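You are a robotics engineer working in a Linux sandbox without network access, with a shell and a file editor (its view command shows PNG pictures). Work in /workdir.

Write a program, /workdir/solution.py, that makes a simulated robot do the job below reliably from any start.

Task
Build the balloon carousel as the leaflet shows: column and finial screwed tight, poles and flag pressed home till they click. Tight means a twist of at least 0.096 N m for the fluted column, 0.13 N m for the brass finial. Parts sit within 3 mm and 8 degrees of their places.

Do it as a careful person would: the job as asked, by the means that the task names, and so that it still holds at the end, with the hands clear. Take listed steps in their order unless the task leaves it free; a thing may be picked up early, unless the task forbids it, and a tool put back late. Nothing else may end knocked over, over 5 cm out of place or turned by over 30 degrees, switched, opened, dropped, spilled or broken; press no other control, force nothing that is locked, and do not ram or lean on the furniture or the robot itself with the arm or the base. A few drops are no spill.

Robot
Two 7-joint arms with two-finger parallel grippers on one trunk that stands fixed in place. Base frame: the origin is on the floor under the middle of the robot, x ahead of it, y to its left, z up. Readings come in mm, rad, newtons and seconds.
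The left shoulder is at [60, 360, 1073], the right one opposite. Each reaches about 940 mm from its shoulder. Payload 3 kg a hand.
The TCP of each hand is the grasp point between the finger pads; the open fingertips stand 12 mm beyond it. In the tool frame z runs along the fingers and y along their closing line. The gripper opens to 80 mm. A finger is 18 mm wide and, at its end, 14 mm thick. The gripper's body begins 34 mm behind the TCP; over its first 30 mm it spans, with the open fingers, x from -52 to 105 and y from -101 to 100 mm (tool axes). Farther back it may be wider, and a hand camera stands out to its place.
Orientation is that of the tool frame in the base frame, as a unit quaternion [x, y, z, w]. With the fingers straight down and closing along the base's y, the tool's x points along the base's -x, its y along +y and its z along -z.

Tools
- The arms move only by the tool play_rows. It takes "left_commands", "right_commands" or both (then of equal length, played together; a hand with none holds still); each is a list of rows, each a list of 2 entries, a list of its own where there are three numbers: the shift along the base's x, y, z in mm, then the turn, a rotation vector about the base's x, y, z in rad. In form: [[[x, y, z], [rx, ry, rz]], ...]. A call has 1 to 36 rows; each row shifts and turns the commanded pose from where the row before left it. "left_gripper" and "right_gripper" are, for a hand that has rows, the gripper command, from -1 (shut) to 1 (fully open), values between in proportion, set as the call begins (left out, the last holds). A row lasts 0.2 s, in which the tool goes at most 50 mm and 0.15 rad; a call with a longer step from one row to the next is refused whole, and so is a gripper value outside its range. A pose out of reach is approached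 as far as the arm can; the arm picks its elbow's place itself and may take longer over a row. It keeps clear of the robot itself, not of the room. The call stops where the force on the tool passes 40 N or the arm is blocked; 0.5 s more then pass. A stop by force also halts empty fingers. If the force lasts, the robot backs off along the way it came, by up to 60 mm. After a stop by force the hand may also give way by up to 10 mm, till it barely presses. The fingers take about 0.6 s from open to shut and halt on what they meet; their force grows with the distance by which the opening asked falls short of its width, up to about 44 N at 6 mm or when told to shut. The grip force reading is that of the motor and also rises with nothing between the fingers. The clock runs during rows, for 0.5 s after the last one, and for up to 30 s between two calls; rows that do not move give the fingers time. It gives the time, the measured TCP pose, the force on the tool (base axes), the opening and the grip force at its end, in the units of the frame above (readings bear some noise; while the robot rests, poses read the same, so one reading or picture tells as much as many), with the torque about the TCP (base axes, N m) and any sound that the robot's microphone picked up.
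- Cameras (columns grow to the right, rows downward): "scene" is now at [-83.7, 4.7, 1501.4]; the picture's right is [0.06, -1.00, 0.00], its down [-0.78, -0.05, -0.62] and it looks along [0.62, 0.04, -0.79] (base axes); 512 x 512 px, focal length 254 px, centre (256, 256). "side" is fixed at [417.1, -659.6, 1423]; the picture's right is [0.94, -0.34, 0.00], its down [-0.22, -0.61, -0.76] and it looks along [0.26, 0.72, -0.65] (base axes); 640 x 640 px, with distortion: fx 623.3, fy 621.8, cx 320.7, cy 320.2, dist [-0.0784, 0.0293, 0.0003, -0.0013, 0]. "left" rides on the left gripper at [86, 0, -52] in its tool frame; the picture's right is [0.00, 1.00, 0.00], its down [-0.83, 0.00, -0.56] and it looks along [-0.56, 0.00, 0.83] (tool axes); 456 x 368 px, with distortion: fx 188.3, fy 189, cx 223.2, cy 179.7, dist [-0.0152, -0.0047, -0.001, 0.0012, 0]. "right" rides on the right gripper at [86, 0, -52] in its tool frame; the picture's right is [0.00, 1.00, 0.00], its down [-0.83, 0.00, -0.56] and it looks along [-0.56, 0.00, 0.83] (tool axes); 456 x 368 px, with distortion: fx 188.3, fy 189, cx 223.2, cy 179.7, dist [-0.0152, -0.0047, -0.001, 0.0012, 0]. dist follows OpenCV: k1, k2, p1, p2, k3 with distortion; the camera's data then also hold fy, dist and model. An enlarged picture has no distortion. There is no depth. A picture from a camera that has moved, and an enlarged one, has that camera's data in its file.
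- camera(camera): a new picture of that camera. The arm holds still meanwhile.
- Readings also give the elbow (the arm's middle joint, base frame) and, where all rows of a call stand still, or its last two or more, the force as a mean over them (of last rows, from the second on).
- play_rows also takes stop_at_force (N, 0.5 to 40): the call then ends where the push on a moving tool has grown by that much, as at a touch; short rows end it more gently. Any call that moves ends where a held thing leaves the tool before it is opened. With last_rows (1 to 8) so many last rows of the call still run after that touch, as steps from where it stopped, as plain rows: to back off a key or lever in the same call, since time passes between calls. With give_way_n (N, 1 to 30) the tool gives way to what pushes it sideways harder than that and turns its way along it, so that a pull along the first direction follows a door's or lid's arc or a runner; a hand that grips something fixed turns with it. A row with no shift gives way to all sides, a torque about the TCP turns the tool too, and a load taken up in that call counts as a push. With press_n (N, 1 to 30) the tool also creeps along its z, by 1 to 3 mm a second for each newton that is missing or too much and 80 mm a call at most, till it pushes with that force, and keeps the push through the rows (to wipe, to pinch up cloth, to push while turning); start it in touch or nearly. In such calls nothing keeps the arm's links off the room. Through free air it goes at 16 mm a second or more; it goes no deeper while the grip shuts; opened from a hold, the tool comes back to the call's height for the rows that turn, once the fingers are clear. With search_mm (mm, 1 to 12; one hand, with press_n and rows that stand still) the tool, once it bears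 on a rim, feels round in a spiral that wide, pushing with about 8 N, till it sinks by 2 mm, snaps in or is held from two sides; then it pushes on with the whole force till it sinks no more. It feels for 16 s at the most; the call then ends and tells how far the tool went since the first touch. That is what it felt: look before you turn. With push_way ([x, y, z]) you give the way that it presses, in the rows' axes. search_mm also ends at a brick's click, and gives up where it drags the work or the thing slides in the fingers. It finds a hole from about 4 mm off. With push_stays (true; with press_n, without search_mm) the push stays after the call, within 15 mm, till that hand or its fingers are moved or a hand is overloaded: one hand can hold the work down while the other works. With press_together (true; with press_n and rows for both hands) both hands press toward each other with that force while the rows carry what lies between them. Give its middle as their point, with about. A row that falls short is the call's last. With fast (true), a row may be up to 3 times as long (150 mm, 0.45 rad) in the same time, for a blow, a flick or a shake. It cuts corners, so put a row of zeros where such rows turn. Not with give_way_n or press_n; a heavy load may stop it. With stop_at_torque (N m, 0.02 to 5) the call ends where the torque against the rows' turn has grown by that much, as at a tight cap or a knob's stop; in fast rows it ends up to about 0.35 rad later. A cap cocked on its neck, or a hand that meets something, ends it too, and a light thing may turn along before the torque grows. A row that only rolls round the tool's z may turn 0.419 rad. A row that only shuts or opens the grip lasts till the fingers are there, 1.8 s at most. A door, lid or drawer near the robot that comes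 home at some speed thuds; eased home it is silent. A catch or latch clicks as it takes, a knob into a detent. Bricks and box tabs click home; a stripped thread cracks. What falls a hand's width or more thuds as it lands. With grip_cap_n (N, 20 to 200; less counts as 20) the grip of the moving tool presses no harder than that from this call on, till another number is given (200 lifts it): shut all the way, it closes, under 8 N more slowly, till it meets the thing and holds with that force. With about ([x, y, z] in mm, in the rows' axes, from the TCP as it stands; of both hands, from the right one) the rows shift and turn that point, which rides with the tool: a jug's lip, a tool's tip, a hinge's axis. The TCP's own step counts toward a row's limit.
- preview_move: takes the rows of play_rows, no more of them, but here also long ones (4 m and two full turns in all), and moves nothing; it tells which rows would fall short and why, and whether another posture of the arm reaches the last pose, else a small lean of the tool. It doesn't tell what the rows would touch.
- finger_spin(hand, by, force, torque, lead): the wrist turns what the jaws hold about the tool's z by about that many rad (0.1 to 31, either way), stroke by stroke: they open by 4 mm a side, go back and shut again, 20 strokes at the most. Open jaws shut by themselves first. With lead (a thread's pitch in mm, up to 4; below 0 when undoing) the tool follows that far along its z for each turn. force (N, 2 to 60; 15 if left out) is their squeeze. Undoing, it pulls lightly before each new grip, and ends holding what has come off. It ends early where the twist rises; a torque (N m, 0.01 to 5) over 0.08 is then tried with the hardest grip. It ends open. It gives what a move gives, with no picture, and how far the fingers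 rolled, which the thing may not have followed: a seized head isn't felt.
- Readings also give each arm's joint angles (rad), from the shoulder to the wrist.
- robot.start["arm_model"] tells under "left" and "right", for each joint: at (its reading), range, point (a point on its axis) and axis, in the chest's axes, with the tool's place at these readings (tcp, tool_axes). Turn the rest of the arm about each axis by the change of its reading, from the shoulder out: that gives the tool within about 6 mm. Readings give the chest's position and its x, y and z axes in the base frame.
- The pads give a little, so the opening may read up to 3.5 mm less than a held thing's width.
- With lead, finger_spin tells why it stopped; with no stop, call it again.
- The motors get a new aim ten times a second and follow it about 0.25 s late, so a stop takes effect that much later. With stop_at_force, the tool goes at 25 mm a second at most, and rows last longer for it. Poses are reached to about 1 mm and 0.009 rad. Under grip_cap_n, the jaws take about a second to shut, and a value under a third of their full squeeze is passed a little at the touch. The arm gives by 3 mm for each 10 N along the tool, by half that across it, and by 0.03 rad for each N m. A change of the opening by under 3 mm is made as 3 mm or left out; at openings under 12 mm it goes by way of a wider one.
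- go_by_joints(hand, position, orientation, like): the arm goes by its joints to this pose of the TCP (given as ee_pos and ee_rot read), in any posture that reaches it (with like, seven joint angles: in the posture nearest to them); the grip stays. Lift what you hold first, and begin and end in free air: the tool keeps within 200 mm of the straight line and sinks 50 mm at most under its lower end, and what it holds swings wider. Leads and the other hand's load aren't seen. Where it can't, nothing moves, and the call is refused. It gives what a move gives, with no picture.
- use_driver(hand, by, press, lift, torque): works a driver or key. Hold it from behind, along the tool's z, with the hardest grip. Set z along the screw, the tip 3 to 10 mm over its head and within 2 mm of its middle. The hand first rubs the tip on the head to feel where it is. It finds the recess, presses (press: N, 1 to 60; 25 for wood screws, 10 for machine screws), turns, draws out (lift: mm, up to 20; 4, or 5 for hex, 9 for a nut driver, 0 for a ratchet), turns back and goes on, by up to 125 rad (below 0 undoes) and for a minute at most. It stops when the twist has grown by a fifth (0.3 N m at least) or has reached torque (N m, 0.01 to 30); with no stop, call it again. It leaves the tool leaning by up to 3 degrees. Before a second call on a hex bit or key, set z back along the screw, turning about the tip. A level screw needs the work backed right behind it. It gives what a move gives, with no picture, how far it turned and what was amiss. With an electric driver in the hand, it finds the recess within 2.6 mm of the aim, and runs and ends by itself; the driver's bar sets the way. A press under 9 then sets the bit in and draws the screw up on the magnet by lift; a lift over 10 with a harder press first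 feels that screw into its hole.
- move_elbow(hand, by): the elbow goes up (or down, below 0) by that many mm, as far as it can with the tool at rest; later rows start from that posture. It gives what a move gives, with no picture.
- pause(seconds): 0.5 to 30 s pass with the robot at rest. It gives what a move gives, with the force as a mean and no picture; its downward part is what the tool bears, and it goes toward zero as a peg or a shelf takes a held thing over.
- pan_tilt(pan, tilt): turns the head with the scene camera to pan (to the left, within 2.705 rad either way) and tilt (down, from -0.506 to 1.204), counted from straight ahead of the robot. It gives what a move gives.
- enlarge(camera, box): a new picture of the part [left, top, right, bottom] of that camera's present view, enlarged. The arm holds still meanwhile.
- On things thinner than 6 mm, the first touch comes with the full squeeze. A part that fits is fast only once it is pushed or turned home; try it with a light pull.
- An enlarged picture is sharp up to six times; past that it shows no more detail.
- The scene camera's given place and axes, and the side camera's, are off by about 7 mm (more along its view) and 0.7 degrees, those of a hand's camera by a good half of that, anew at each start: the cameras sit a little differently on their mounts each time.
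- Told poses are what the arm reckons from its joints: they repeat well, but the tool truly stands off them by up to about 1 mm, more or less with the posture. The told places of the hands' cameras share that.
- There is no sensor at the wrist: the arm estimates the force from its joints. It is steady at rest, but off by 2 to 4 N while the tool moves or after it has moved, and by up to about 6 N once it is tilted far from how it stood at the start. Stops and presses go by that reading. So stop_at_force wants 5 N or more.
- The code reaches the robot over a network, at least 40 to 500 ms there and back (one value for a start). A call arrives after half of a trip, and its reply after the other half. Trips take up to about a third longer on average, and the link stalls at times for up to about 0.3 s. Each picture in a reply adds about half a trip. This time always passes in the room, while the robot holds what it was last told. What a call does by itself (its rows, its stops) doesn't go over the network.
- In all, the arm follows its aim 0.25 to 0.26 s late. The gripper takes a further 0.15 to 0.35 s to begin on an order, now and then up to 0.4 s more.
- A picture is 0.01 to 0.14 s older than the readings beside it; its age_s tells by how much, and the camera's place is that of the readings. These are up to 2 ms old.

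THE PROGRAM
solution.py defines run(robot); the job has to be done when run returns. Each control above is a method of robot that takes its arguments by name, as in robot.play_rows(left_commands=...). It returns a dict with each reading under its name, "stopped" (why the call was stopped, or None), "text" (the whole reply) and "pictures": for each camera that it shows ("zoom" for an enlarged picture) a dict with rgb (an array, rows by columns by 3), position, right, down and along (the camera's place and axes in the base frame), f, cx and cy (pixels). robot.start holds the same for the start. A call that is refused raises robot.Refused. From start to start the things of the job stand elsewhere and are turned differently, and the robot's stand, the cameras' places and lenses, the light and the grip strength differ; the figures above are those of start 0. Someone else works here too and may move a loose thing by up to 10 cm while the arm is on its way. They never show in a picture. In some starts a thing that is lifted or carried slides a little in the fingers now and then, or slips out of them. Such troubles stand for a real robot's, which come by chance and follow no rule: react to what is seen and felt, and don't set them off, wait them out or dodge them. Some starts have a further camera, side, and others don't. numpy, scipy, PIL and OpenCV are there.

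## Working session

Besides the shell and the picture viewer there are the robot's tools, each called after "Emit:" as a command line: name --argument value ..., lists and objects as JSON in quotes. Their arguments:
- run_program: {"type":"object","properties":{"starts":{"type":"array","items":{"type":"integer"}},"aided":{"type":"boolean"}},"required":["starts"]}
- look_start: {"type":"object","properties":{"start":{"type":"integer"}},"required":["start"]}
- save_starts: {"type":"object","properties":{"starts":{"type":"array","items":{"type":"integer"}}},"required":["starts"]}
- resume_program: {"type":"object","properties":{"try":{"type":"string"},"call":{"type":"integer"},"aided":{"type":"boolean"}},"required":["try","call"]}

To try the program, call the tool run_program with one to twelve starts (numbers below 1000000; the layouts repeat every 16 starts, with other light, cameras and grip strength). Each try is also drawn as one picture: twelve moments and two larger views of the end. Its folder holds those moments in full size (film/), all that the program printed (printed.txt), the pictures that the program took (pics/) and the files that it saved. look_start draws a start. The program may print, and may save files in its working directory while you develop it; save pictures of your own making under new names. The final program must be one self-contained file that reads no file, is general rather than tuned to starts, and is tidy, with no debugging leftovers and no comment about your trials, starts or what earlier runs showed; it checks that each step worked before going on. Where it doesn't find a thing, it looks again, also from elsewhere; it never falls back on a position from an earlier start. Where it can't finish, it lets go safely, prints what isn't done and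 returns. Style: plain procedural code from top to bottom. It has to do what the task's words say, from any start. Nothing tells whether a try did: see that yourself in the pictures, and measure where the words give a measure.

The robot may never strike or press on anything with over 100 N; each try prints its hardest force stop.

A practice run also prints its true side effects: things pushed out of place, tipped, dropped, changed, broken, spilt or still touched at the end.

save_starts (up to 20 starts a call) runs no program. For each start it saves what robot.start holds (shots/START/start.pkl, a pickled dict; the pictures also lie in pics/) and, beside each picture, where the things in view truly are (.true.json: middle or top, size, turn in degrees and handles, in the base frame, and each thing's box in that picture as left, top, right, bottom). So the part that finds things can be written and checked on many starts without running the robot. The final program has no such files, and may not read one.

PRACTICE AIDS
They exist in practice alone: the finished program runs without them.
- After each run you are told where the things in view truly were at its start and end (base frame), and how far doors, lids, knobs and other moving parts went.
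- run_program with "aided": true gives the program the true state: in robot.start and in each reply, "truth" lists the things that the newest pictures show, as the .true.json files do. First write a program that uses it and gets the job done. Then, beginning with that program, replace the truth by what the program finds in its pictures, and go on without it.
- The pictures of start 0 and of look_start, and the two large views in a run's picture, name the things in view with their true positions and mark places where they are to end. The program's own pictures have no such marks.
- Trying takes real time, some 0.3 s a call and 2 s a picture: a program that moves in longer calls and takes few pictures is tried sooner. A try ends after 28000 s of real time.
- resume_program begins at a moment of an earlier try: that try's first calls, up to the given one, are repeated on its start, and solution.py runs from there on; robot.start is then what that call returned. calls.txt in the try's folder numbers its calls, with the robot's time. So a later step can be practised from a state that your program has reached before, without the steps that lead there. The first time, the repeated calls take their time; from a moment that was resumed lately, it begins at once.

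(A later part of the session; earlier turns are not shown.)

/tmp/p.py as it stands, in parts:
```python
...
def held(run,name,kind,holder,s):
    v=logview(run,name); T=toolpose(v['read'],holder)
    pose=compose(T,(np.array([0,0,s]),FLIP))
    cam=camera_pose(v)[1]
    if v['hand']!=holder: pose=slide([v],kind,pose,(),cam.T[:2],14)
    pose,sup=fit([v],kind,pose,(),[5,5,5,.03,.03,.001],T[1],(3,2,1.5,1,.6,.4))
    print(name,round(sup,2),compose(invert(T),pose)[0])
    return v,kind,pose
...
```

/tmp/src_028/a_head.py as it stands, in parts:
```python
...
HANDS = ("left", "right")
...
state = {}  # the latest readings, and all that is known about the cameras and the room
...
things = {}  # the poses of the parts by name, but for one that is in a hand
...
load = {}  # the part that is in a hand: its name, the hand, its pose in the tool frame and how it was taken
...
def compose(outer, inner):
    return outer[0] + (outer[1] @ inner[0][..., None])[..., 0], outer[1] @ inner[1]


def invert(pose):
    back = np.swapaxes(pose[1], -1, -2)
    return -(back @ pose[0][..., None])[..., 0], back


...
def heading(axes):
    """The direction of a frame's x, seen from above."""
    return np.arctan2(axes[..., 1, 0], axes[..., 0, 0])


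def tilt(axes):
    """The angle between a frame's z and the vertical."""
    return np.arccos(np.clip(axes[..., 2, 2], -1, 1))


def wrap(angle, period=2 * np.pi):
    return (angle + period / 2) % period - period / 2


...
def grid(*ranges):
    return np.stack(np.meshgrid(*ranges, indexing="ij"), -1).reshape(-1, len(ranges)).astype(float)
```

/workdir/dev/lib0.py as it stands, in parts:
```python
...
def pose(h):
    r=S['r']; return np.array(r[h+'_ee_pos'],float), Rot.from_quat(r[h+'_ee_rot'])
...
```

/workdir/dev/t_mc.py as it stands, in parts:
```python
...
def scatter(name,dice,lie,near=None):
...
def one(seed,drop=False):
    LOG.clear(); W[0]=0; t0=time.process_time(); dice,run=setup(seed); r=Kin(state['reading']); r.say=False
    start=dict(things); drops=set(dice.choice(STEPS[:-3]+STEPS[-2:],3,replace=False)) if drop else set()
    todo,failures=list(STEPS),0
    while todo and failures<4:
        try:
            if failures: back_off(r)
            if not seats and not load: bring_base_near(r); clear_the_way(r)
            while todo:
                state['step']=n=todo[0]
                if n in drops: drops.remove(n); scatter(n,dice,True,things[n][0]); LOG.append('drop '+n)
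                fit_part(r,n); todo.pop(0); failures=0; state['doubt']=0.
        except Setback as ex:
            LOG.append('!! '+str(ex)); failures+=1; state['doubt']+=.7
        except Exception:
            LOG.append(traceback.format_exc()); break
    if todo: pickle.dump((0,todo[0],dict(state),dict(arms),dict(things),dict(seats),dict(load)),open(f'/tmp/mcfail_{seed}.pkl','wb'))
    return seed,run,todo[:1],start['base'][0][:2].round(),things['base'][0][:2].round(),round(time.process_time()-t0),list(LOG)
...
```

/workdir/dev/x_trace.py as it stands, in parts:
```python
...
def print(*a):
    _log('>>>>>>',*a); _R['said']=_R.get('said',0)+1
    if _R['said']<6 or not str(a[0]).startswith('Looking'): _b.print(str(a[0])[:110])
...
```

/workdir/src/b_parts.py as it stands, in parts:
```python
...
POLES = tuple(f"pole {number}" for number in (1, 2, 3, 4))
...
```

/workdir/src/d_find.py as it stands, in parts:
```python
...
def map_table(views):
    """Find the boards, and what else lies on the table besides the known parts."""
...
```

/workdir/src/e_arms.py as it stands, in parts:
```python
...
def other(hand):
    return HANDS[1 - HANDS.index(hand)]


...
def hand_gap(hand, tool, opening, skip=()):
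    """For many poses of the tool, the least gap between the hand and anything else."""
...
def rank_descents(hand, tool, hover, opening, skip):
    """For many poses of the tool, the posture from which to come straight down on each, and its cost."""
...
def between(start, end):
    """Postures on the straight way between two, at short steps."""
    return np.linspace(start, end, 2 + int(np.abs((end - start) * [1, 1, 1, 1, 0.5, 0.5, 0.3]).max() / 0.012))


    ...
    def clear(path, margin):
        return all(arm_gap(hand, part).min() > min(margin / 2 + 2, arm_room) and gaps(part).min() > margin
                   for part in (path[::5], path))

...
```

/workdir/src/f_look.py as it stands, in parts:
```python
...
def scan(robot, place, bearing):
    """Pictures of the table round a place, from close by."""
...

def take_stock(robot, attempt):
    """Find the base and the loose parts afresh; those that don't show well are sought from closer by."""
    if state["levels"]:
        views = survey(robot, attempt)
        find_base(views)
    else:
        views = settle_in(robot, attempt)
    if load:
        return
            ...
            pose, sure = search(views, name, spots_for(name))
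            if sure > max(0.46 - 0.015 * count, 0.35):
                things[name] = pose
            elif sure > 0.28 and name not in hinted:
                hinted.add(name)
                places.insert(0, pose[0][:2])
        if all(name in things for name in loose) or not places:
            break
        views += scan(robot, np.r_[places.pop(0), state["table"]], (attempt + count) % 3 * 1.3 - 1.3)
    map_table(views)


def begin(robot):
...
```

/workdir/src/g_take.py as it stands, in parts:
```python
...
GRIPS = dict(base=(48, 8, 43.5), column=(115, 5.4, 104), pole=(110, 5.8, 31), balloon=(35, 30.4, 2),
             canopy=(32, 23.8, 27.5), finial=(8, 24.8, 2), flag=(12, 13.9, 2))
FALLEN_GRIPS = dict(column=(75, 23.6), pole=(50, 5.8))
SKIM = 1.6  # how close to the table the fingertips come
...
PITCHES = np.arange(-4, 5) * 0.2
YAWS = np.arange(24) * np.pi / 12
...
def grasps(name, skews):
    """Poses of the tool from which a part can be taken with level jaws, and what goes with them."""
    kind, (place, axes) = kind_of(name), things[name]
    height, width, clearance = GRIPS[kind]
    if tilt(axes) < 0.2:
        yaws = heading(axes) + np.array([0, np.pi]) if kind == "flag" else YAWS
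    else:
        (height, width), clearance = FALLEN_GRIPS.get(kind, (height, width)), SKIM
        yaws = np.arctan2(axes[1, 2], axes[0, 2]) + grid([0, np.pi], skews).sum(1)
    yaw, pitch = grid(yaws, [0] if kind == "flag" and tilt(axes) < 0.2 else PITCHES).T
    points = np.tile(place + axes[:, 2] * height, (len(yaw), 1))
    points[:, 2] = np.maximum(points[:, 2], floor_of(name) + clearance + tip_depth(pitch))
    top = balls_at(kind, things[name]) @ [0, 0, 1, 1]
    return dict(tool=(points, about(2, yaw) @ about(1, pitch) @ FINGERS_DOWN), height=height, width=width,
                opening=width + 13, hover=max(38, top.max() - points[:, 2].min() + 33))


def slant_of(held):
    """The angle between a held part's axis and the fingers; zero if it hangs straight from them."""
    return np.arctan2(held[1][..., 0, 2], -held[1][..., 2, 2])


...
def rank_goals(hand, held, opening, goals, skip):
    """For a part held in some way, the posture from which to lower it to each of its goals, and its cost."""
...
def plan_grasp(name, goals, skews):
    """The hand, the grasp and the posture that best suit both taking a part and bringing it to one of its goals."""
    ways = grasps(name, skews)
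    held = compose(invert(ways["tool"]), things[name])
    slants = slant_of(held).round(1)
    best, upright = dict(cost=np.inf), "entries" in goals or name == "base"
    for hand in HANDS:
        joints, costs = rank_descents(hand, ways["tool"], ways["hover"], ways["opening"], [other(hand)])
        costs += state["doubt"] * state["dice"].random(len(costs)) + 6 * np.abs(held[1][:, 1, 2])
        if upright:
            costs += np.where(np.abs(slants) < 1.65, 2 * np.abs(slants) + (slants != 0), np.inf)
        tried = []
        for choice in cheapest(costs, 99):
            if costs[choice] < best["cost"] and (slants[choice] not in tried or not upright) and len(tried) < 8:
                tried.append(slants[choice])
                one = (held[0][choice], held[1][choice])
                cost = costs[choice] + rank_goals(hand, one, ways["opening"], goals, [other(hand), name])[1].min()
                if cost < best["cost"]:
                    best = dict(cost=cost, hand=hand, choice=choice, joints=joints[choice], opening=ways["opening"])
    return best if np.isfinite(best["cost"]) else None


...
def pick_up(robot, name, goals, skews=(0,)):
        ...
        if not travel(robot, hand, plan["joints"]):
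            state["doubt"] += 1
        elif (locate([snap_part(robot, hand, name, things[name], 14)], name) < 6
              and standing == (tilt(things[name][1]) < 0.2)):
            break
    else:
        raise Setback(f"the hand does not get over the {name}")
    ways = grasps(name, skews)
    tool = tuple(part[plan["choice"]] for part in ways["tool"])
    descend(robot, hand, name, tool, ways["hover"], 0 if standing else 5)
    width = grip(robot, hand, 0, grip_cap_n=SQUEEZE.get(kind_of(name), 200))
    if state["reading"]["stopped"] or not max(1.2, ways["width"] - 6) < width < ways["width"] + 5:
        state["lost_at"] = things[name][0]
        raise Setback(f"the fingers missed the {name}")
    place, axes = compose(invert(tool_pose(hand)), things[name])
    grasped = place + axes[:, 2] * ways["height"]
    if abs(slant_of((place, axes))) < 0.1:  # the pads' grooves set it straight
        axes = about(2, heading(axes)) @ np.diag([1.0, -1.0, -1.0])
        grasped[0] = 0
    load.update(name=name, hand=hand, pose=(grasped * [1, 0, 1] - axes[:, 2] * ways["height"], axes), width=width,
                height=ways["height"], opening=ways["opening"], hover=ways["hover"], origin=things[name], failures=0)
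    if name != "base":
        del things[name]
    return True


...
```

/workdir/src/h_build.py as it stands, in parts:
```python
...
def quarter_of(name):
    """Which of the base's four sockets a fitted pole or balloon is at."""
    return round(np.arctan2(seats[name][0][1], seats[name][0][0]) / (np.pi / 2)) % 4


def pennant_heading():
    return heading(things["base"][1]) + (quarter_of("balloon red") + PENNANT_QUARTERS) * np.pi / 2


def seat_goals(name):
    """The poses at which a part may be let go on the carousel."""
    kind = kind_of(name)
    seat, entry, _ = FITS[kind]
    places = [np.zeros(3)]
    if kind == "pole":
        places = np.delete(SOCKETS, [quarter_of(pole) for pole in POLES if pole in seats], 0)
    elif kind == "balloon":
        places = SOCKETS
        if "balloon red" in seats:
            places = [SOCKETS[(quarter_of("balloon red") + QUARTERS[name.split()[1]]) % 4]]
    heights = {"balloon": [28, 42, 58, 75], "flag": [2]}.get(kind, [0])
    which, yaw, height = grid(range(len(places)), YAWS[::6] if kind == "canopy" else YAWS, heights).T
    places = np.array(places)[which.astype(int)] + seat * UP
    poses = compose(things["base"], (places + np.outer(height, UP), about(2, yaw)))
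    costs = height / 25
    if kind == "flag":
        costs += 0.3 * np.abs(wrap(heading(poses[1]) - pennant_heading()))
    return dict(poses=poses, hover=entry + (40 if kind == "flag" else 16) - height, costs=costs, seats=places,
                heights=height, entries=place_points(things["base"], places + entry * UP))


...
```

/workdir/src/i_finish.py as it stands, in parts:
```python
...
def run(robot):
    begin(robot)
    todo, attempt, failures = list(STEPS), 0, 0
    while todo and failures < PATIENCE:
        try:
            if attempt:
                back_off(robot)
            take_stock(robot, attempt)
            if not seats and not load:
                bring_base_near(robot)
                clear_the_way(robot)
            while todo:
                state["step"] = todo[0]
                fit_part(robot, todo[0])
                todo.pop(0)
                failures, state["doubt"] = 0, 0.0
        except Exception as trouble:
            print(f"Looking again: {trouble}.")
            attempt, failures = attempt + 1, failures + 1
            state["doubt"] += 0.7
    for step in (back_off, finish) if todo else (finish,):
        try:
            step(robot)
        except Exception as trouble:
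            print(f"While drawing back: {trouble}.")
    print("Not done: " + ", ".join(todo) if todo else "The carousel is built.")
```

```bash
cd /workdir; for d in runs/0*; do f=$d/printed.txt; [ -f $f ] && { s=$(grep -h "Looking again\|Not done" $f | cut -c1-90 | sed 's/Looking again: //' | uniq -c | tr -s ' ' | tr '\n' '|' | cut -c1-330); [ -n "$s" ] && echo "$(basename $d): $s"; }; done | tail -50
```

```text
021_start42:  1 Looking again, as stopped (left hand): the arm was blocked; the commanded pose is now the | 1 Looking again, as the fingers met something over the column.| 1 Looking again, as stopped (left hand): the arm was blocked; the commanded pose is now the |
024_start48:  1 Looking again, as the balloon blue is not in its place.| 1 Looking again, as the balloon blue is not where it was.| 2 Looking again, as the balloon blue is not to be seen.| 1 Looking again, as the balloon blue is not where it was.| 1 Looking again, as the balloon blue is not to be seen.| 1 Looking again, as there is no way to
024_start50:  1 Looking again, as there is no way to lay the flag down.| 13 Looking again, as there is no way to bring the flag to its place.| 1 Not done: flag|
024_start51:  1 Looking again, as the flag is not in its place.|
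024_start52:  1 Looking again, as the fingers met something over the balloon yellow.| 1 Looking again, as the base is not where it was.| 12 Looking again, as the base is not to be seen.| 1 Not done: flag|
024_start53:  1 Looking again, as the pole 1 does not go in.| 1 Looking again, as the pole 1 is not in its place.| 1 Looking again, as stopped in row 5 (right hand): the held thing left the tool; the command| 1 Looking again, as the pole 1 slipped out of the fingers.| 1 Looking again, as stopped in row 4 (right hand): the held thing left the
024_start54:  2 Looking again, as stopped in row 1 (right hand): the force on the tool passed its limit at| 1 Looking again, as the pole 4 is not in its place.| 9 Looking again, as there is no way to take the pole 4.| 2 Looking again, as the pole 4 is not where it was.| 1 Not done: pole 4, balloon red, balloon blue, balloon yellow, balloon g
024_start55:  1 Looking again, as the pole 4 is not where it was.| 1 Looking again, as stopped in row 1 (left hand): the held thing left the tool; the commande| 1 Looking again, as the canopy slipped out of the fingers.|
024_start56:  4 Looking again, as it found no way there; nothing moved.| 2 Looking again, as the column is not to be seen.| 8 Looking again, as the base is not to be seen.| 1 Not done: column, pole 1, pole 2, pole 3, pole 4, balloon red, balloon blue, balloon yello|
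024_start58:  1 Looking again, as the finial is not in its place.| 13 Looking again, as the finial is not to be seen.| 1 Not done: finial, flag|
024_start59:  1 Looking again, as the fingers met something over the balloon red.| 4 Looking again, as the balloon red is not in its place.| 9 Looking again, as the base is not where it was.| 1 Not done: balloon red, balloon blue, balloon yellow, balloon green, canopy, finial, flag|
027_start60:  1 the fingers missed the balloon green.|
027_start62:  1 the base is not where it was.|
027_start64:  1 stopped in row 5 (right hand): the held thing left the tool; the commanded | 4 there is no way to take the finial.| 1 Not done: finial, flag|
027_start65:  2 the canopy does not go in.|
027_start66:  1 the flag does not go in.|
027_start67:  1 the base is not where it was.| 4 the fingers met something over the flag.|
028_start70:  5 the fingers met something over the flag.|
028_start71:  1 stopped in row 5 (right hand): the held thing left the tool; the commanded |
028_start73:  1 stopped (right hand): the held thing left the tool; the commanded pose is n| 1 the fingers met something over the balloon blue.|
028_start75:  1 stopped in row 5 (right hand): the held thing left the tool; the commanded | 4 there is no way to take the flag.| 1 Not done: flag|
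028_start83:  1 stopped (left hand): the held thing left the tool; the commanded pose is no|
030_start75:  3 Looking again|
```

```bash
cd /workdir; for r in 027_start64 028_start71 028_start73 028_start75 028_start83; do echo "== $r"; grep -n -B14 -A40 "held thing left" runs/$r/trace.txt | grep -v "^.*enlarge" | grep -i "pick_up\|fetch\|held thing\|put_on\|shift_aside\|search\|take_stock" | cut -c1-220 | head -12; done
```

```text
== 027_start64
145-   346  193  put_on pole 3  -> None 
155-   361  206  pick_up pole 4 {..}  -> True right w 5.3 slant 0 <[  0.    0.  110.2] h-178 t180.0>
156:            *** 207 play_rows ['stopped in row 5 (right hand): the held thing left the tool; the commanded pose is now the']
158:>>>>>> Looking again: stopped in row 5 (right hand): the held thing left the tool; the commanded pose is now the measured one.
162-   392  238  search [16] canopy arr(320285, 3)  -> (<[677.2 193.5 719.6] h-12 t0.0>,0.75) 
163-   392  238  search [16] balloon red arr(320285, 3)  -> (<[ 728.  -293.9  719.7] h-6 t0.0>,0.57) 
164-   392  238  search [16] balloon blue arr(320285, 3)  -> (<[ 893.7 -147.6  719.4] h85 t0.0>,0.49) 
165-   392  238  search [16] balloon yellow arr(320285, 3)  -> (<[ 620.9 -124.   719.9] h-129 t0.0>,0.53) 
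166-   392  238  search [16] balloon green arr(320285, 3)  -> (<[ 664.2 -332.6  719.6] h27 t0.0>,0.57) 
167-   392  238  search [16] pole 4 arr(320285, 3)  -> (<[ 844.2 -177.5  726.7] h-81 t0.0>,0.71) 
168-   392  238  search [16] finial arr(320285, 3)  -> (<[832.9 -14.2 719.3] h84 t0.0>,0.58) 
169-   392  238  search [16] flag arr(320285, 3)  -> (<[793.  382.1 729. ] h92 t102.7>,0.62) 
== 028_start71
158-   388  222  put_on pole 4  -> None 
168-   409  235  pick_up balloon red {..}  -> True right w 29.8 slant 0 <[ 0.  0. 35.] h-34 t180.0>
169:            *** 236 play_rows ['stopped in row 5 (right hand): the held thing left the tool; the commanded pose is now the']
171:>>>>>> Looking again: stopped in row 5 (right hand): the held thing left the tool; the commanded pose is now the measured one.
176-   436  265  search [16] canopy arr(354235, 3)  -> (<[636.1 178.1 720.5] h119 t0.0>,0.69) 
177-   436  265  search [16] balloon red arr(354235, 3)  -> (<[ 568.6 -268.5  719.4] h125 t0.0>,0.56) 
178-   436  265  search [16] balloon blue arr(354235, 3)  -> (<[ 720.7 -296.   719.6] h-162 t0.0>,0.54) 
179-   436  265  search [16] balloon yellow arr(354235, 3)  -> (<[ 540.8 -175.6  720.8] h4 t0.0>,0.74) 
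180-   436  265  search [16] balloon green arr(354235, 3)  -> (<[ 841.9 -121.2  720. ] h-64 t0.0>,0.55) 
181-   436  265  search [16] finial arr(354235, 3)  -> (<[703.7 399.9 720.3] h-71 t0.0>,0.81) 
182-   436  265  search [16] flag arr(354235, 3)  -> (<[671.6 306.1 727.7] h87 t91.0>,0.60) 
183-   436  265 take_stock 1  -> None 
== 028_start73
241-   487  318  pick_up balloon blue {..}  -> True right w 28.5 slant 0 <[ 0.  -0.  34.8] h126 t180.0>
242:            *** 321 go_by_joints ['heard: thud', 'stopped (right hand): the held thing left the tool; the commanded pose is now the measured', 'posture off by [-0.16  0.05 -0.    0.07  0.   -0.12  0.92]']
244-   491  321  put_on balloon blue  -> ! 
246:>>>>>> Looking again: stopped (right hand): the held thing left the tool; the commanded pose is now the measured one.
250-   515  351  search [16] canopy arr(353045, 3)  -> (<[615.2 257.4 719.3] h121 t0.1>,0.71) 
251-   515  351  search [16] balloon blue arr(353045, 3)  -> (<[858.8 168.5 727.6] h-150 t78.1>,0.49) 
252-   515  351  search [16] balloon yellow arr(353045, 3)  -> (<[550.3 -73.8 719.8] h39 t0.0>,0.55) 
253-   515  351  search [16] balloon green arr(353045, 3)  -> (<[686.5 -95.1 719.7] h-16 t0.0>,0.48) 
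254-   515  351  search [16] finial arr(353045, 3)  -> (<[694.3 371.5 719.3] h-63 t0.0>,0.73) 
255-   515  351  search [16] flag arr(353045, 3)  -> (<[603.   95.4 727. ] h-124 t91.4>,0.56) 
256-   515  351 take_stock 1  -> None 
273-   553  356  pick_up balloon blue {..}  -> False {}
== 028_start75
259-   588  333  pick_up balloon green {..}  -> True right w 29.8 slant 0 <[ 0.   0.  35.1] h139 t180.0>
260:            *** 334 play_rows ['stopped in row 5 (right hand): the held thing left the tool; the commanded pose is now the']
262:>>>>>> Looking again: stopped in row 5 (right hand): the held thing left the tool; the commanded pose is now the measured one.
266-   618  364  search [16] canopy arr(353045, 3)  -> (<[602.2 178.3 718.7] h44 t0.0>,0.76) 
267-   618  364  search [16] balloon green arr(353045, 3)  -> (<[ 756.6 -128.1  718.2] h57 t0.0>,0.52) 
268-   618  364  search [16] finial arr(353045, 3)  -> (<[753.4 404.4 718.2] h39 t0.0>,0.78) 
269-   618  364  search [16] flag arr(353045, 3)  -> (<[728.9 199.5 727.1] h-10 t100.1>,0.58) 
270-   618  364 take_stock 1  -> None 
287-   653  377  pick_up balloon green {..}  -> True right w 27.9 slant 0 <[ 0.   0.  34.6] h153 t180.0>
299-   676  391  put_on balloon green  -> None 
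== 028_start83
266-   574  344  put_on balloon green  -> None 
277-   597  359  pick_up canopy {..}  -> True left w 23.1 slant 0 <[ 0.  -0.  39.5] h-79 t180.0>
278:            *** 361 go_by_joints ['stopped (left hand): the held thing left the tool; the commanded pose is now the measured ', 'posture off by [-0.3   0.09  0.06  0.29 -0.02 -0.42  0.3 ]']
280-   600  361  put_on canopy  -> ! 
282:>>>>>> Looking again: stopped (left hand): the held thing left the tool; the commanded pose is now the measured one.
286-   628  392  search [16] canopy arr(368515, 3)  -> (<[646.  331.  720.7] h178 t0.0>,0.74) 
287-   628  392  search [16] finial arr(368515, 3)  -> (<[858.7 237.3 719.6] h-78 t0.0>,0.72) 
288-   628  392  search [16] flag arr(368515, 3)  -> (<[867.4 315.4 729.3] h-121 t100.6>,0.55) 
289-   628  392 take_stock 1  -> None 
306-   650  401  pick_up canopy {..}  -> True left w 22.4 slant 0 <[ 0.   0.  40.1] h16 t180.0>
316-   668  413  put_on canopy  -> None 
```

```bash
cd /workdir; cat dev/x_trace.py; ls runs/028_start71 | head -30
```

```text
import time as _t, pickle as _p, functools as _f, traceback as _tb, builtins as _b
np.set_printoptions(suppress=True,linewidth=200,precision=2)
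_T0=_t.time(); _R={}
def _log(*a):
    with open('trace.txt','a') as f: _b.print(*a,file=f)
def print(*a):
    _log('>>>>>>',*a); _R['said']=_R.get('said',0)+1
    if _R['said']<6 or not str(a[0]).startswith('Looking'): _b.print(str(a[0])[:110])
def _short(x):
    if isinstance(x,dict): return '{..}'
    if isinstance(x,tuple) and len(x)==2 and isinstance(x[1],np.ndarray) and x[1].shape==(3,3):
        return f"<{x[0].round(1)} h{np.degrees(heading(x[1])):.0f} t{np.degrees(tilt(x[1])):.1f}>"
    if isinstance(x,(tuple,)): return '('+','.join(_short(y) for y in x)+')'
    if isinstance(x,list): return f'[{len(x)}]'
    if isinstance(x,np.ndarray): return str(x.round(2)) if x.size<8 else f'arr{x.shape}'
    if isinstance(x,(float,np.floating)): return f'{x:.2f}'
    if isinstance(x,(str,int,bool,np.integer,np.bool_)) or x is None: return str(x)
    return ''
_D=[0]
def _wrap(name,after=None,only=None):
    if name not in globals(): return
    f=globals()[name]
    def g(*a,**k):
        if only and _R.get('stack',[''])[-1] not in only: return f(*a,**k)
        _R.setdefault('stack',['']).append(name); _D[0]+=1; out='!'
        try:
            r=f(*a,**k); out=_short(r); return r
        except Exception as ex:
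            if not isinstance(ex,Setback) and not getattr(ex,'told',0):
                _log(_tb.format_exc()); ex.told=1
            raise
        finally:
            _D[0]-=1; _R['stack'].pop()
            try: extra=after(*a) if after else ''
            except Exception as ex: extra='?'
            _log(f"{state['reading']['time']:6.0f} {_R.get('n',0):4d} "+' '*_D[0]+name,' '.join(s for s in map(_short,a) if s),' '.join(f'{x}={_short(y)}' for x,y in k.items()),'->',out,extra)
    globals()[name]=g
def _force(r,h,*a): return f"z {tool_pose(h)[0].round(1)} F {state['reading'][h+'_force']} op {opening_of(h)} clicked {state['clicked']}"
_wrap('take_stock',lambda *a:'\n'+'\n'.join(f'      {n} {_short(p)}' for n,p in things.items())+f"\n      levels {[round(float(v),1) for v in state['levels'].values()]} wall {state['wall']:.0f} offs {[(o*[1,1,1,1e3,1e3,1e3]).round(1) for o in state['offset'].values()]}")
for n in ('fit_part','bring_base_near','clear_the_way','shift_aside','look_closely','come_down_on','run_down','look_at_seat','look_at_tip','carry','lay_down','calibrate','tighten','gauge','base_turn','shows_in_place','put_back','find_base','back_off','finish','put_on','push_out'): _wrap(n)
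_wrap('locate',lambda v,n:_short(things[n]))
_wrap('pick_up',lambda *a:load and f"{load['hand']} w {load['width']} slant {np.degrees(slant_of(load['pose'])):.0f} {_short(load['pose'])}")
_wrap('look_at_load',lambda *a:_short(load['pose'])+_short(load_pose()))
_wrap('fit_load')
_wrap('look_at_base',lambda *a:_short(things['base']))
_wrap('inspect',lambda r,h,n,*a:_short(seats.get(n)))
_wrap('fit',only=('gauge','look_at_tip','look_at_base','shows_in_place'))
_wrap('search',only=('locate','take_stock'))
_wrap('lower',_force); _wrap('press',_force)
class _Robot:
    def __init__(s,r): s.r=r; s.start=r.start; s.Refused=r.Refused
    def __getattr__(s,n):
        def call(**k):
            _R['n']=_R.get('n',0)+1
            rec=dict(n=_R['n'],name=n,args=k,stack=list(_R.get('stack',[])))
            try: out=getattr(s.r,n)(**k)
            except s.Refused as ex:
                _log('            *** REFUSED',_R['n'],n,str(ex)[:200]); _p.dump(dict(rec,refused=str(ex)),open('calls.pkl','ab')); _R['n']-=1; raise
            _p.dump(dict(rec,out={a:b for a,b in out.items() if a!='pictures'}),open('calls.pkl','ab'))
            lines=[l[:90] for l in out['text'].split('\n') if l.startswith(('heard','stopped')) and 'changed by as much as was asked' not in l and 'rose to the torque' not in l]
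            if n=='finger_spin': lines+=[str(out['time'])]+[l for l in out['text'].split('\n') if 'rolled' in l or 'rose' in l]
            if n=='go_by_joints':
                d=np.array(out[k['hand']+'_joint angles'])-k['like']
                if np.abs(d).max()>0.15: lines+=['posture off by '+str(d.round(2))]
            if lines: _log('            ***',_R['n'],n,lines)
            return out
        return call
def _keep(name):
    _p.dump((_R.get('n',0),name,{k:v for k,v in state.items() if k!='views'},dict(arms),dict(things),dict(seats),dict(load)),open(f"ck_{_R.get('n',0):04d}_{name.replace(' ','')}.pkl",'wb'))
_fit_part=fit_part
def fit_part(robot,name):
    _keep(name); return _fit_part(robot,name)
_put_on=put_on
def put_on(robot,name):
    _keep('put'+name); return _put_on(robot,name)
_back_off=back_off
def back_off(robot):
    _keep('setback'); return _back_off(robot)
_run=run
def run(robot):
    _run(_Robot(robot))
    _keep('end')
    print(f'real {_t.time()-_T0:.0f} cpu {_t.process_time():.0f}')
calls.pkl
calls.txt
ck_0053_column.pkl
ck_0067_putcolumn.pkl
ck_0115_pole1.pkl
ck_0127_putpole1.pkl
ck_0144_pole2.pkl
ck_0154_putpole2.pkl
ck_0168_pole3.pkl
ck_0180_putpole3.pkl
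ck_0194_pole4.pkl
ck_0206_putpole4.pkl
ck_0224_balloonred.pkl
ck_0236_setback.pkl
ck_0265_balloonred.pkl
ck_0278_putballoonred.pkl
ck_0294_balloonblue.pkl
ck_0303_putballoonblue.pkl
ck_0316_balloonyellow.pkl
ck_0327_putballoonyellow.pkl
ck_0341_balloongreen.pkl
ck_0355_putballoongreen.pkl
ck_0368_canopy.pkl
ck_0381_putcanopy.pkl
ck_0401_finial.pkl
ck_0412_putfinial.pkl
ck_0471_flag.pkl
ck_0489_putflag.pkl
ck_0546_end.pkl
film
```

```bash
cd /workdir; cat > /tmp/e.py <<'EOF'
import sys; seeds=sys.argv[1:]; sys.argv=sys.argv[:1]
exec(open('/workdir/dev/t_mc.py').read())
def load_fail(seed):
    n,name,st,ar,th,se,lo=pickle.load(open(f'/tmp/mcfail_{seed}.pkl','rb'))
    for a,b in ((state,st),(arms,ar),(things,th),(seats,se),(load,lo)): a.clear(); a.update(b)
    return name
for seed in seeds:
    name=load_fail(seed)
    if name not in things: print(seed,name,'held'); continue
    p=things[name][0]; print(seed,name,p.round(),'base',things['base'][0].round(),'seated',[quarter_of(n) for n in seats if 'pole' in n], 'head',np.degrees(heading(things['base'][1])).round())
    w=grasps(name,(0,)); held=compose(invert(w['tool']),things[name]); sl=slant_of(held); goals=seat_goals(name)
    for h in HANDS:
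        g=hand_gap(h,w['tool'],w['opening'],[other(h)]); j,c2=rank_descents(h,w['tool'],w['hover'],w['opening'],[other(h)])
        put=[int(np.isfinite(rank_goals(h,(held[0][i],held[1][i]),w['opening'],goals,[other(h),name])[1]).sum()) if abs(sl[i])<1.65 else -1 for i in range(len(sl))]
        print('  ',h,' '.join(f"{sl[i]:.1f}:{'g' if g[i]>2 else '-'}{'T' if np.isfinite(c2[i]) else '-'}{put[i]}" for i in range(len(sl)) if put[i]>=0))
EOF
python3 /tmp/e.py 109 115 122 124 104 105 106 110 112 116 118 119 126 101 111 121 127; python3 /tmp/d.py 104 105 106 110 112 116 118 119 126; python3 -c "
import cv2,numpy as np
im=cv2.imread('/tmp/d.png'); T=[im[i*600+50:(i+1)*600-50,200:1000] for i in range(9)]
cv2.imwrite('/tmp/d.png',cv2.resize(np.vstack([np.hstack(T[i*3:i*3+3]) for i in range(3)]),None,fx=.7,fy=.7,interpolation=cv2.INTER_AREA))"
```

```text
109 pole 3 [830. 109. 726.] base [601.  99. 720.] seated [3, 0] head 95.0
   left -1.6:gT0 -1.4:g-0 -1.2:g-0 -1.0:g-3 -0.8:g-9 0.8:--19 1.0:--16 1.2:--16 1.4:--16 1.6:gT0
   right -1.6:g-0 -1.4:g-0 -1.2:g-0 -1.0:g-9 -0.8:g-22 0.8:--22 1.0:--19 1.2:--17 1.4:--16 1.6:g-0
115 pole 3 [840.  77. 727.] base [661. 141. 721.] seated [3, 1] head 44.0
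   left -1.6:gT0 -1.4:gT0 -1.2:gT0 -1.0:--1 -0.8:--10 0.8:--15 1.0:--13 1.2:--11 1.4:--13 1.6:gT0
   right -1.6:g-0 -1.4:g-0 -1.2:gT0 -1.0:--8 -0.8:--9 0.8:--9 1.0:--9 1.2:--6 1.4:--8 1.6:g-0Traceback (most recent call last):
  File "/tmp/e.py", line 8, in <module>
    name=load_fail(seed)
  File "/tmp/e.py", line 4, in load_fail
    n,name,st,ar,th,se,lo=pickle.load(open(f'/tmp/mcfail_{seed}.pkl','rb'))
                                      ~~~~^^^^^^^^^^^^^^^^^^^^^^^^^^^^^^^^
FileNotFoundError: [Errno 2] No such file or directory: '/tmp/mcfail_122.pkl'
```

View /tmp/d.png

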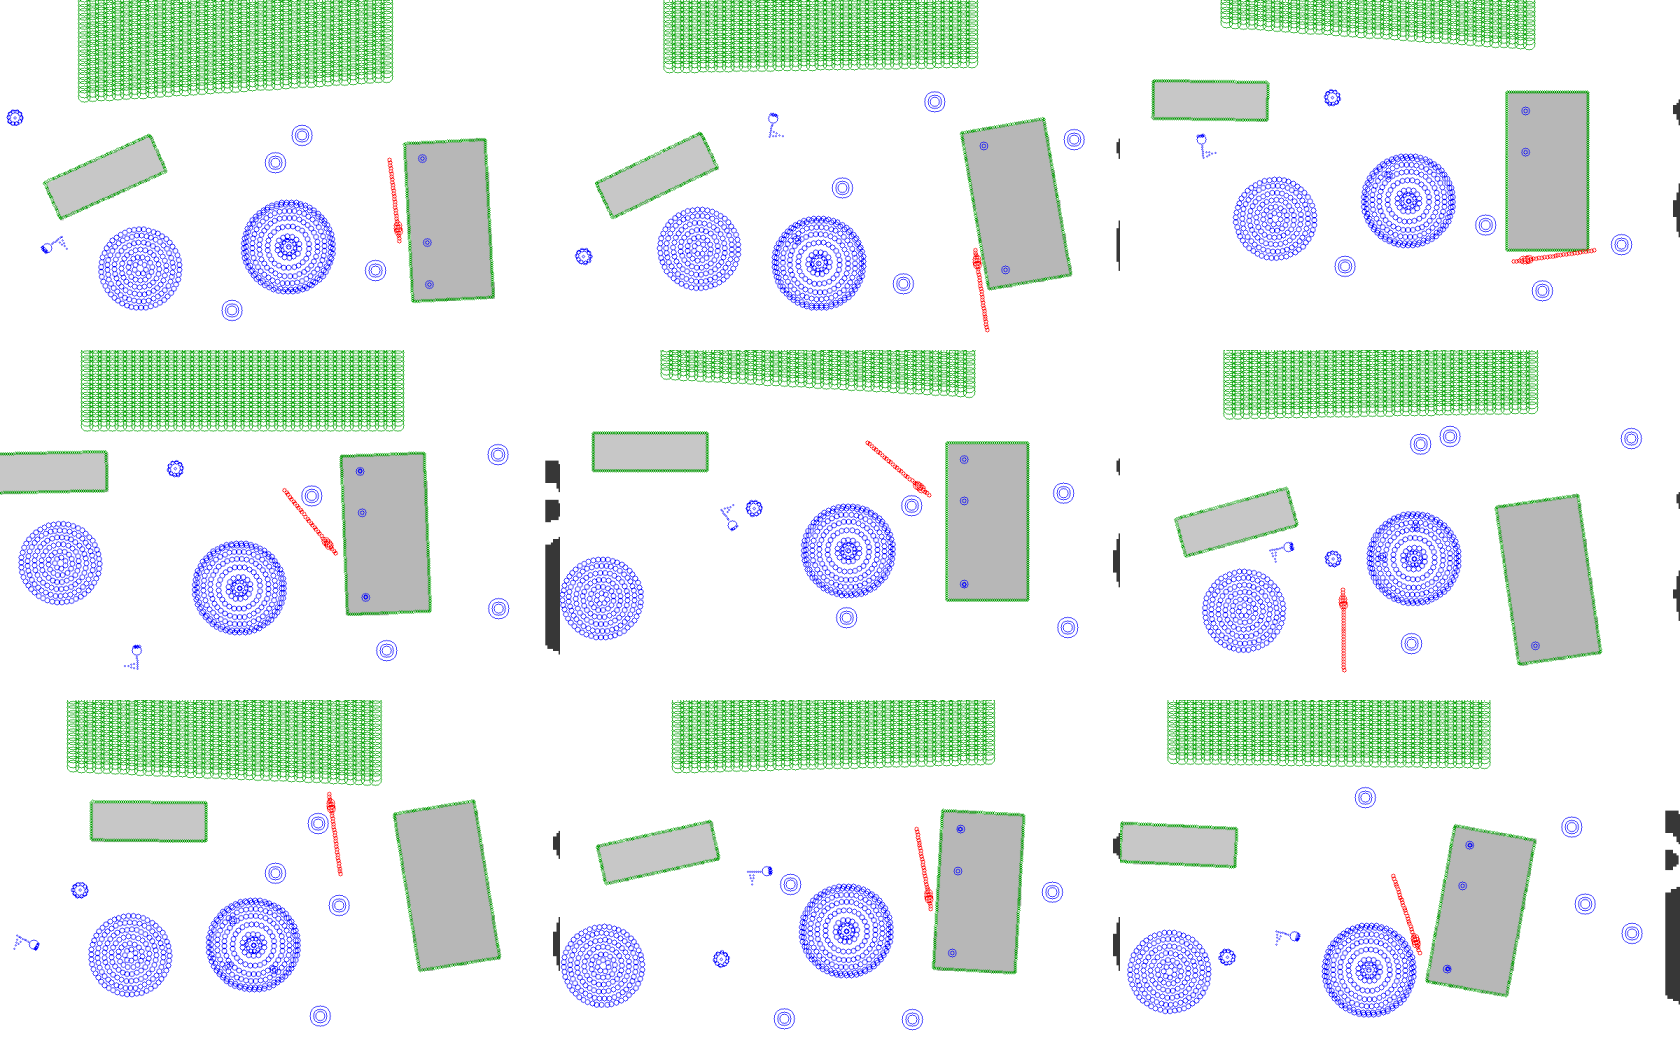

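```bash
cd /workdir; cp -r src /tmp/src_031; python3 - <<'EOF'
import sys
sys.path.insert(0,'/workdir/dev'); from ed import Ed
with Ed('src/g_take.py') as e:
    e.rep("FALLEN_GRIPS = dict(column=(75, 23.6), pole=(50, 5.8))","FALLEN_GRIPS = dict(column=((85, 55, 25), 23.6), pole=((108, 80, 45), 5.8))")
    e.between("    height, width, clearance = GRIPS[kind]\n","    points[:, 2] = np.maximum(points[:, 2], floor_of","""    *heights, width, clearance = GRIPS[kind]
    if tilt(axes) < 0.2:
        yaws = heading(axes) + np.array([0, np.pi]) if kind == "flag" else YAWS
    else:
        (heights, width), clearance = FALLEN_GRIPS.get(kind, (heights, width)), SKIM
        yaws = np.arctan2(axes[1, 2], axes[0, 2]) + grid([0, np.pi], skews).sum(1)
    yaw, pitch, height = grid(yaws, [0] if kind == "flag" and tilt(axes) < 0.2 else PITCHES, heights).T
    points = place + np.outer(height, axes[:, 2])
""")
    e.rep("""            if costs[choice] < best["cost"] and (slants[choice] not in tried or not upright) and len(tried) < 8:
                tried.append(slants[choice])
""","""            hold = (slants[choice], ways["height"][choice]) if upright else choice
            if costs[choice] < best["cost"] and hold not in tried and len(tried) < 16:
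                tried.append(hold)
""")
    e.rep("""    tool = tuple(part[plan["choice"]] for part in ways["tool"])
""","""    tool, height = tuple(part[plan["choice"]] for part in ways["tool"]), ways["height"][plan["choice"]]
""")
    e.rep("""grasped = place + axes[:, 2] * ways["height"]""","""grasped = place + axes[:, 2] * height""")
    e.rep("""pose=(grasped * [1, 0, 1] - axes[:, 2] * ways["height"], axes), width=width,
                height=ways["height"], opening""","""pose=(grasped * [1, 0, 1] - axes[:, 2] * height, axes), width=width,
                height=height, opening""")
with Ed('src/h_build.py') as e:
    e.rep("""    if kind == "flag":
        costs += 0.3 * np.abs(wrap(heading(poses[1]) - pennant_heading()))
""","""    if kind == "pole":
        costs += (poses[0][:, 0].max() - poses[0][:, 0]) / 50  # the far sockets are the harder ones to come back to
    elif kind == "flag":
        costs += 0.3 * np.abs(wrap(heading(poses[1]) - pennant_heading()))
""")
with Ed('src/f_look.py') as e:
    e.rep("""        views += scan(robot, np.r_[places.pop(0), state["table"]], (attempt + count) % 3 * 1.3 - 1.3)
    map_table(views)
""","""        views += scan(robot, np.r_[places.pop(0), state["table"]], (attempt + count) % 3 * 1.3 - 1.3)
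    map_table(views)
    order_poles()
""")
    e.rep("""def take_stock(robot, attempt):""",'''def order_poles():
    """The poles are alike, so those that still stand go on first and leave room round one that has fallen."""
    poles = sorted((things.pop(name) for name in POLES if name in things and name not in seats),
                   key=lambda pose: tilt(pose[1]) > 0.2)
    things.update(zip([name for name in POLES if name not in seats], poles))


def take_stock(robot, attempt):''')
with Ed('dev/t_mc.py') as e:
    e.rep("LOG.append('drop '+n)","LOG.append('drop '+n); order_poles()")
    e.rep("scatter(n,dice,True,things[n][0])","scatter(n,dice,True,things[n][0]+dice.random()*(things['base'][0]-things[n][0]))")
EOF
grep -n '"height"' src/*.py; python3 dev/build.py;  timeout 560 python3 dev/t_mc.py 100 128 drop 2>&1 | cut -c1-330
```

```text
src/g_take.py:79:            hold = (slants[choice], ways["height"][choice]) if upright else choice
src/g_take.py:177:    tool, height = tuple(part[plan["choice"]] for part in ways["tool"]), ways["height"][plan["choice"]]
src/g_take.py:223:    found = [fit([view], kind, pose, [name], spread, frame, load["height"], (3, 2.5, 2, 1.5, 1, 0.6, 0.4))
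src/h_build.py:232:            load["hover"] = max(25, length_of(kind) - load["height"] + 26, entry - stop + 5)
2200 lines
ok 100 028_start70 [] [650.  38.] [610.  48.] 25 | shift_aside finial [835.   4.] z0 t0 True ; shift_aside flag [617. 434.] z-150 t102 True ; drop pole 3 ; drop finial ; shift_aside finial [717.  47.] z-113 t90 True ; drop flag
FAIL 102 028_start72 ['balloon red'] [745. -24.] [595. -74.] 45 | drop column ; drop balloon red ; shift_aside balloon red [ 636. -164.] z48 t77 False ; push_out balloon red [ 636. -164.] z48 t77 False ; shift_aside balloon red [ 636. -164.] z48 t77 False ; push_out balloon red [ 636. -164.] z48 t77 False ; shift_aside balloon r
FAIL 101 028_start71 ['flag'] [670.  -9.] [630.  31.] 77 | drop column ; shift_aside column [755.  42.] z-47 t90 True ; drop pole 2 ; drop flag ; shift_aside flag [718.  10.] z-81 t92 False ; push_out flag [718.  10.] z-81 t92 False ; shift_aside flag [718.  10.] z-81 t92 False ; push_out flag [718.  10.] z-81 t92 False ; shift_
ok 103 028_start73 [] [719.  69.] [719.  69.] 26 | drop pole 1 ; shift_aside pole 4 [ 690. -107.] z61 t92 True ; drop balloon red ; drop flag
FAIL 104 028_start74 ['pole 3'] [697. -72.] [647. -12.] 38 | drop pole 1 ; drop pole 3 ; shift_aside pole 3 [ 639. -128.] z45 t92 False ; push_out pole 3 [ 639. -128.] z45 t92 False ; shift_aside pole 3 [ 639. -128.] z45 t92 False ; push_out pole 3 [ 639. -128.] z45 t92 False ; shift_aside pole 3 [ 639. -128.] z45 t92 False ; pu
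ok 105 028_start75 [] [624.  30.] [624.  30.] 21 | shift_aside flag [547. 112.] z-12 t92 True ; drop pole 1 ; drop pole 2 ; drop flag ; shift_aside flag [576.  84.] z122 t102 False ; push_out flag [576.  84.] z122 t102 True
ok 107 028_start83 [] [751. 111.] [691.  31.] 24 | shift_aside balloon yellow [854.  31.] z0 t0 True ; drop pole 3 ; drop balloon red ; drop finial
ok 108 027_start60 [] [774.  94.] [774.  94.] 32 | shift_aside finial [759.   1.] z0 t0 True ; drop pole 3 ; shift_aside pole 4 [856. -23.] z177 t92 True ; drop balloon blue ; drop flag ; shift_aside flag [713. 167.] z36 t102 False ; push_out flag [713. 167.] z36 t102 False ; shift_aside flag [713. 167.] z36 t102 False ; push_ou
FAIL 106 028_start80 ['pole 3'] [713. -12.] [713. -12.] 69 | shift_aside balloon green [855.  32.] z0 t0 True ; shift_aside flag [809. 137.] z-144 t92 True ; drop pole 2 ; drop pole 3 ; shift_aside pole 3 [ 863. -137.] z64 t92 False ; push_out pole 3 [ 863. -137.] z64 t92 True ; shift_aside pole 3 [ 854. -111.] z64 t92 False ; p
ok 109 027_start61 [] [711.  89.] [601.  99.] 23 | drop pole 3 ; drop finial ; shift_aside finial [574. -31.] z60 t90 True ; drop flag ; shift_aside flag [818. 191.] z-61 t102 True
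ok 111 027_start63 [] [737.  60.] [687. -20.] 24 | drop column ; drop pole 1 ; drop pole 2 ; shift_aside pole 3 [743. -99.] z17 t92 True ; shift_aside flag [832. 242.] z-25 t92 True
FAIL 110 027_start62 ['balloon red'] [660.  58.] [660.  58.] 65 | shift_aside flag [686. 207.] z-27 t92 True ; drop pole 1 ; drop balloon red ; shift_aside balloon red [776.  -7.] z24 t77 False ; push_out balloon red [776.  -7.] z24 t77 False ; shift_aside balloon red [776.  -7.] z24 t77 False ; push_out balloon red [776.  -7.] 
FAIL 112 027_start64 ['pole 4'] [713. -12.] [713. -12.] 52 | shift_aside flag [744. 150.] z36 t92 False ; drop pole 1 ; drop pole 4 ; shift_aside pole 4 [774. -70.] z70 t92 False ; push_out pole 4 [774. -70.] z70 t92 False ; shift_aside pole 4 [774. -70.] z70 t92 False ; push_out pole 4 [774. -70.] z70 t92 False ; shift_aside po
ok 113 027_start65 [] [808.  82.] [708.  12.] 35 | drop column ; shift_aside column [753. 126.] z-173 t90 True ; drop balloon blue ; shift_aside balloon blue [ 675. -277.] z-0 t77 False ; push_out balloon blue [ 675. -277.] z-0 t77 True ; shift_aside balloon blue [ 624. -285.] z-0 t77 False ; push_out balloon blue [ 624. -285.] 
ok 114 027_start66 [] [678.   9.] [678.   9.] 24 | drop pole 2 ; drop balloon green ; drop flag ; shift_aside flag [622. 140.] z-120 t92 True
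ok 115 027_start67 [] [751. 111.] [661. 141.] 25 | shift_aside flag [551. 182.] z-81 t102 True ; drop pole 3 ; drop balloon blue ; drop balloon green ; shift_aside balloon green [682.  61.] z12 t77 False ; push_out balloon green [682.  61.] z12 t77 True
ok 117 028_start69 [] [720. -30.] [620.  30.] 29 | shift_aside balloon yellow [859.  15.] z0 t0 True ; drop pole 3 ; shift_aside pole 4 [752. -33.] z117 t92 True ; drop balloon yellow ; drop flag ; shift_aside flag [757.  58.] z177 t92 True
FAIL 116 028_start68 ['balloon blue'] [762.  10.] [702. -20.] 55 | shift_aside balloon blue [876. -72.] z0 t0 False ; shift_aside balloon green [866. -29.] z0 t0 False ; shift_aside flag [720. 153.] z100 t102 False ; drop pole 3 ; drop pole 4 ; shift_aside pole 4 [767. -86.] z-19 t92 True ; drop balloon red ; shift_aside balloon
FAIL 119 028_start71 ['pole 4'] [670.  -9.] [670.  -9.] 45 | shift_aside finial [839.  32.] z0 t0 True ; drop column ; drop pole 1 ; shift_aside pole 4 [779. -90.] z13 t92 True ; shift_aside pole 4 [ 804. -133.] z103 t92 True ; shift_aside pole 4 [ 804. -129.] z103 t92 True ; shift_aside pole 4 [ 804. -137.] z103 t92 True ; !! t
FAIL 118 028_start70 ['pole 4'] [650.  38.] [650.  38.] 62 | drop pole 2 ; drop pole 4 ; shift_aside pole 4 [718. -18.] z-1 t92 False ; push_out pole 4 [718. -18.] z-1 t92 False ; shift_aside pole 4 [718. -18.] z-1 t92 False ; push_out pole 4 [718. -18.] z-1 t92 False ; shift_aside pole 4 [718. -18.] z-1 t92 False ; push_out pol
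ok 121 028_start73 [] [719.  69.] [689.  39.] 26 | drop column ; drop balloon red ; shift_aside balloon red [ 728. -101.] z35 t77 True ; drop flag
FAIL 120 028_start72 ['flag'] [745. -24.] [695. -34.] 85 | shift_aside balloon blue [843. -58.] z0 t0 True ; shift_aside flag [791. 151.] z-86 t92 False ; drop balloon red ; shift_aside balloon red [ 682. -151.] z-53 t77 True ; drop balloon yellow ; drop flag ; shift_aside flag [778.  41.] z-176 t92 False ; push_out flag [778.  
FAIL 122 028_start74 ['flag'] [697. -72.] [ 597. -102.] 57 | drop pole 3 ; drop finial ; drop flag ; shift_aside flag [ 680. -167.] z118 t92 False ; push_out flag [ 680. -167.] z118 t92 False ; shift_aside flag [ 680. -167.] z118 t92 False ; push_out flag [ 680. -167.] z118 t92 False ; shift_aside flag [ 680. -167.] z118 t92 Fal
FAIL 123 028_start75 ['balloon red'] [624.  30.] [624.  30.] 54 | drop pole 2 ; shift_aside pole 4 [646. -76.] z13 t92 True ; drop balloon red ; shift_aside balloon red [788. -19.] z153 t77 False ; push_out balloon red [788. -19.] z153 t77 False ; shift_aside balloon red [788. -19.] z153 t77 False ; push_out balloon red [788. -1
```

```bash
cd /workdir; mkdir -p /tmp/keep; for s in 101 102 104 106 110 112 116 118 119 120 122 123; do cp /tmp/mcfail_$s.pkl /tmp/keep/; done; python3 /tmp/d.py 101 102 104 106 110 112 116 118 119 120 122 123; python3 -c "
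import cv2,numpy as np
im=cv2.imread('/tmp/d.png'); T=[im[i*600+100:(i+1)*600-50,330:950] for i in range(12)]
cv2.imwrite('/tmp/d.png',cv2.resize(np.vstack([np.hstack(T[i*4:i*4+4]) for i in range(3)]),None,fx=.7,fy=.7,interpolation=cv2.INTER_AREA))"; grep -n -A22 "def hand_boxes" src/*.py
```

```text
src/c_vision.py:170:def hand_boxes(opening):
src/c_vision.py-171-    """The hand as boxes in the tool frame, each as its lowest and its highest corner."""
src/c_vision.py-172-    gap = opening / 2
src/c_vision.py-173-    boxes = [((-9, gap, -10), (9, gap + 14, 12)), ((-10.5, gap + 3, -34), (10.5, gap + 27, -10))]
src/c_vision.py-174-    boxes += [((a[0], -b[1], a[2]), (b[0], -a[1], b[2])) for a, b in boxes]
src/c_vision.py-175-    boxes += [((-20, -102, -60), (20, 102, -34)), ((-31, -102, -100), (31, 102, -52)),
src/c_vision.py-176-              ((-53, -30, -84), (-20, 30, -45)), ((20, -9, -92), (90, 9, -58)), ((76, -14, -82), (114, 14, -44))]
src/c_vision.py-177-    return np.array(boxes, float)
src/c_vision.py-178-
src/c_vision.py-179-
src/c_vision.py-180-def behind_fingers(tool, opening, eye, points):
src/c_vision.py-181-    """Which points the hand hides from its own camera."""
src/c_vision.py-182-    start, rays = (eye - tool[0]) @ tool[1], (points - eye) @ tool[1]
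src/c_vision.py-183-    boxes = hand_boxes(opening)[:5] + [[-1, -0.8, -1], [1, 0.8, 1]]
src/c_vision.py-184-    shares = (boxes - start) / (rays[..., None, None, :] + 1e-9)
src/c_vision.py-185-    enter, leave = shares.min(-2).max(-1), shares.max(-2).min(-1)
src/c_vision.py-186-    return ((enter < leave) & (enter < 1) & (leave > 0)).any(-1)
src/c_vision.py-187-
src/c_vision.py-188-
src/c_vision.py-189-def visible(view, points, skip=()):
src/c_vision.py-190-    """Which points neither the hand, a board nor another known part hides."""
src/c_vision.py-191-    eye = camera_pose(view)[0]
src/c_vision.py-192-    free = ~behind_fingers(view["tool"], view["opening"], eye, points) & (points[:, 2] > ground(points) - 2)
```

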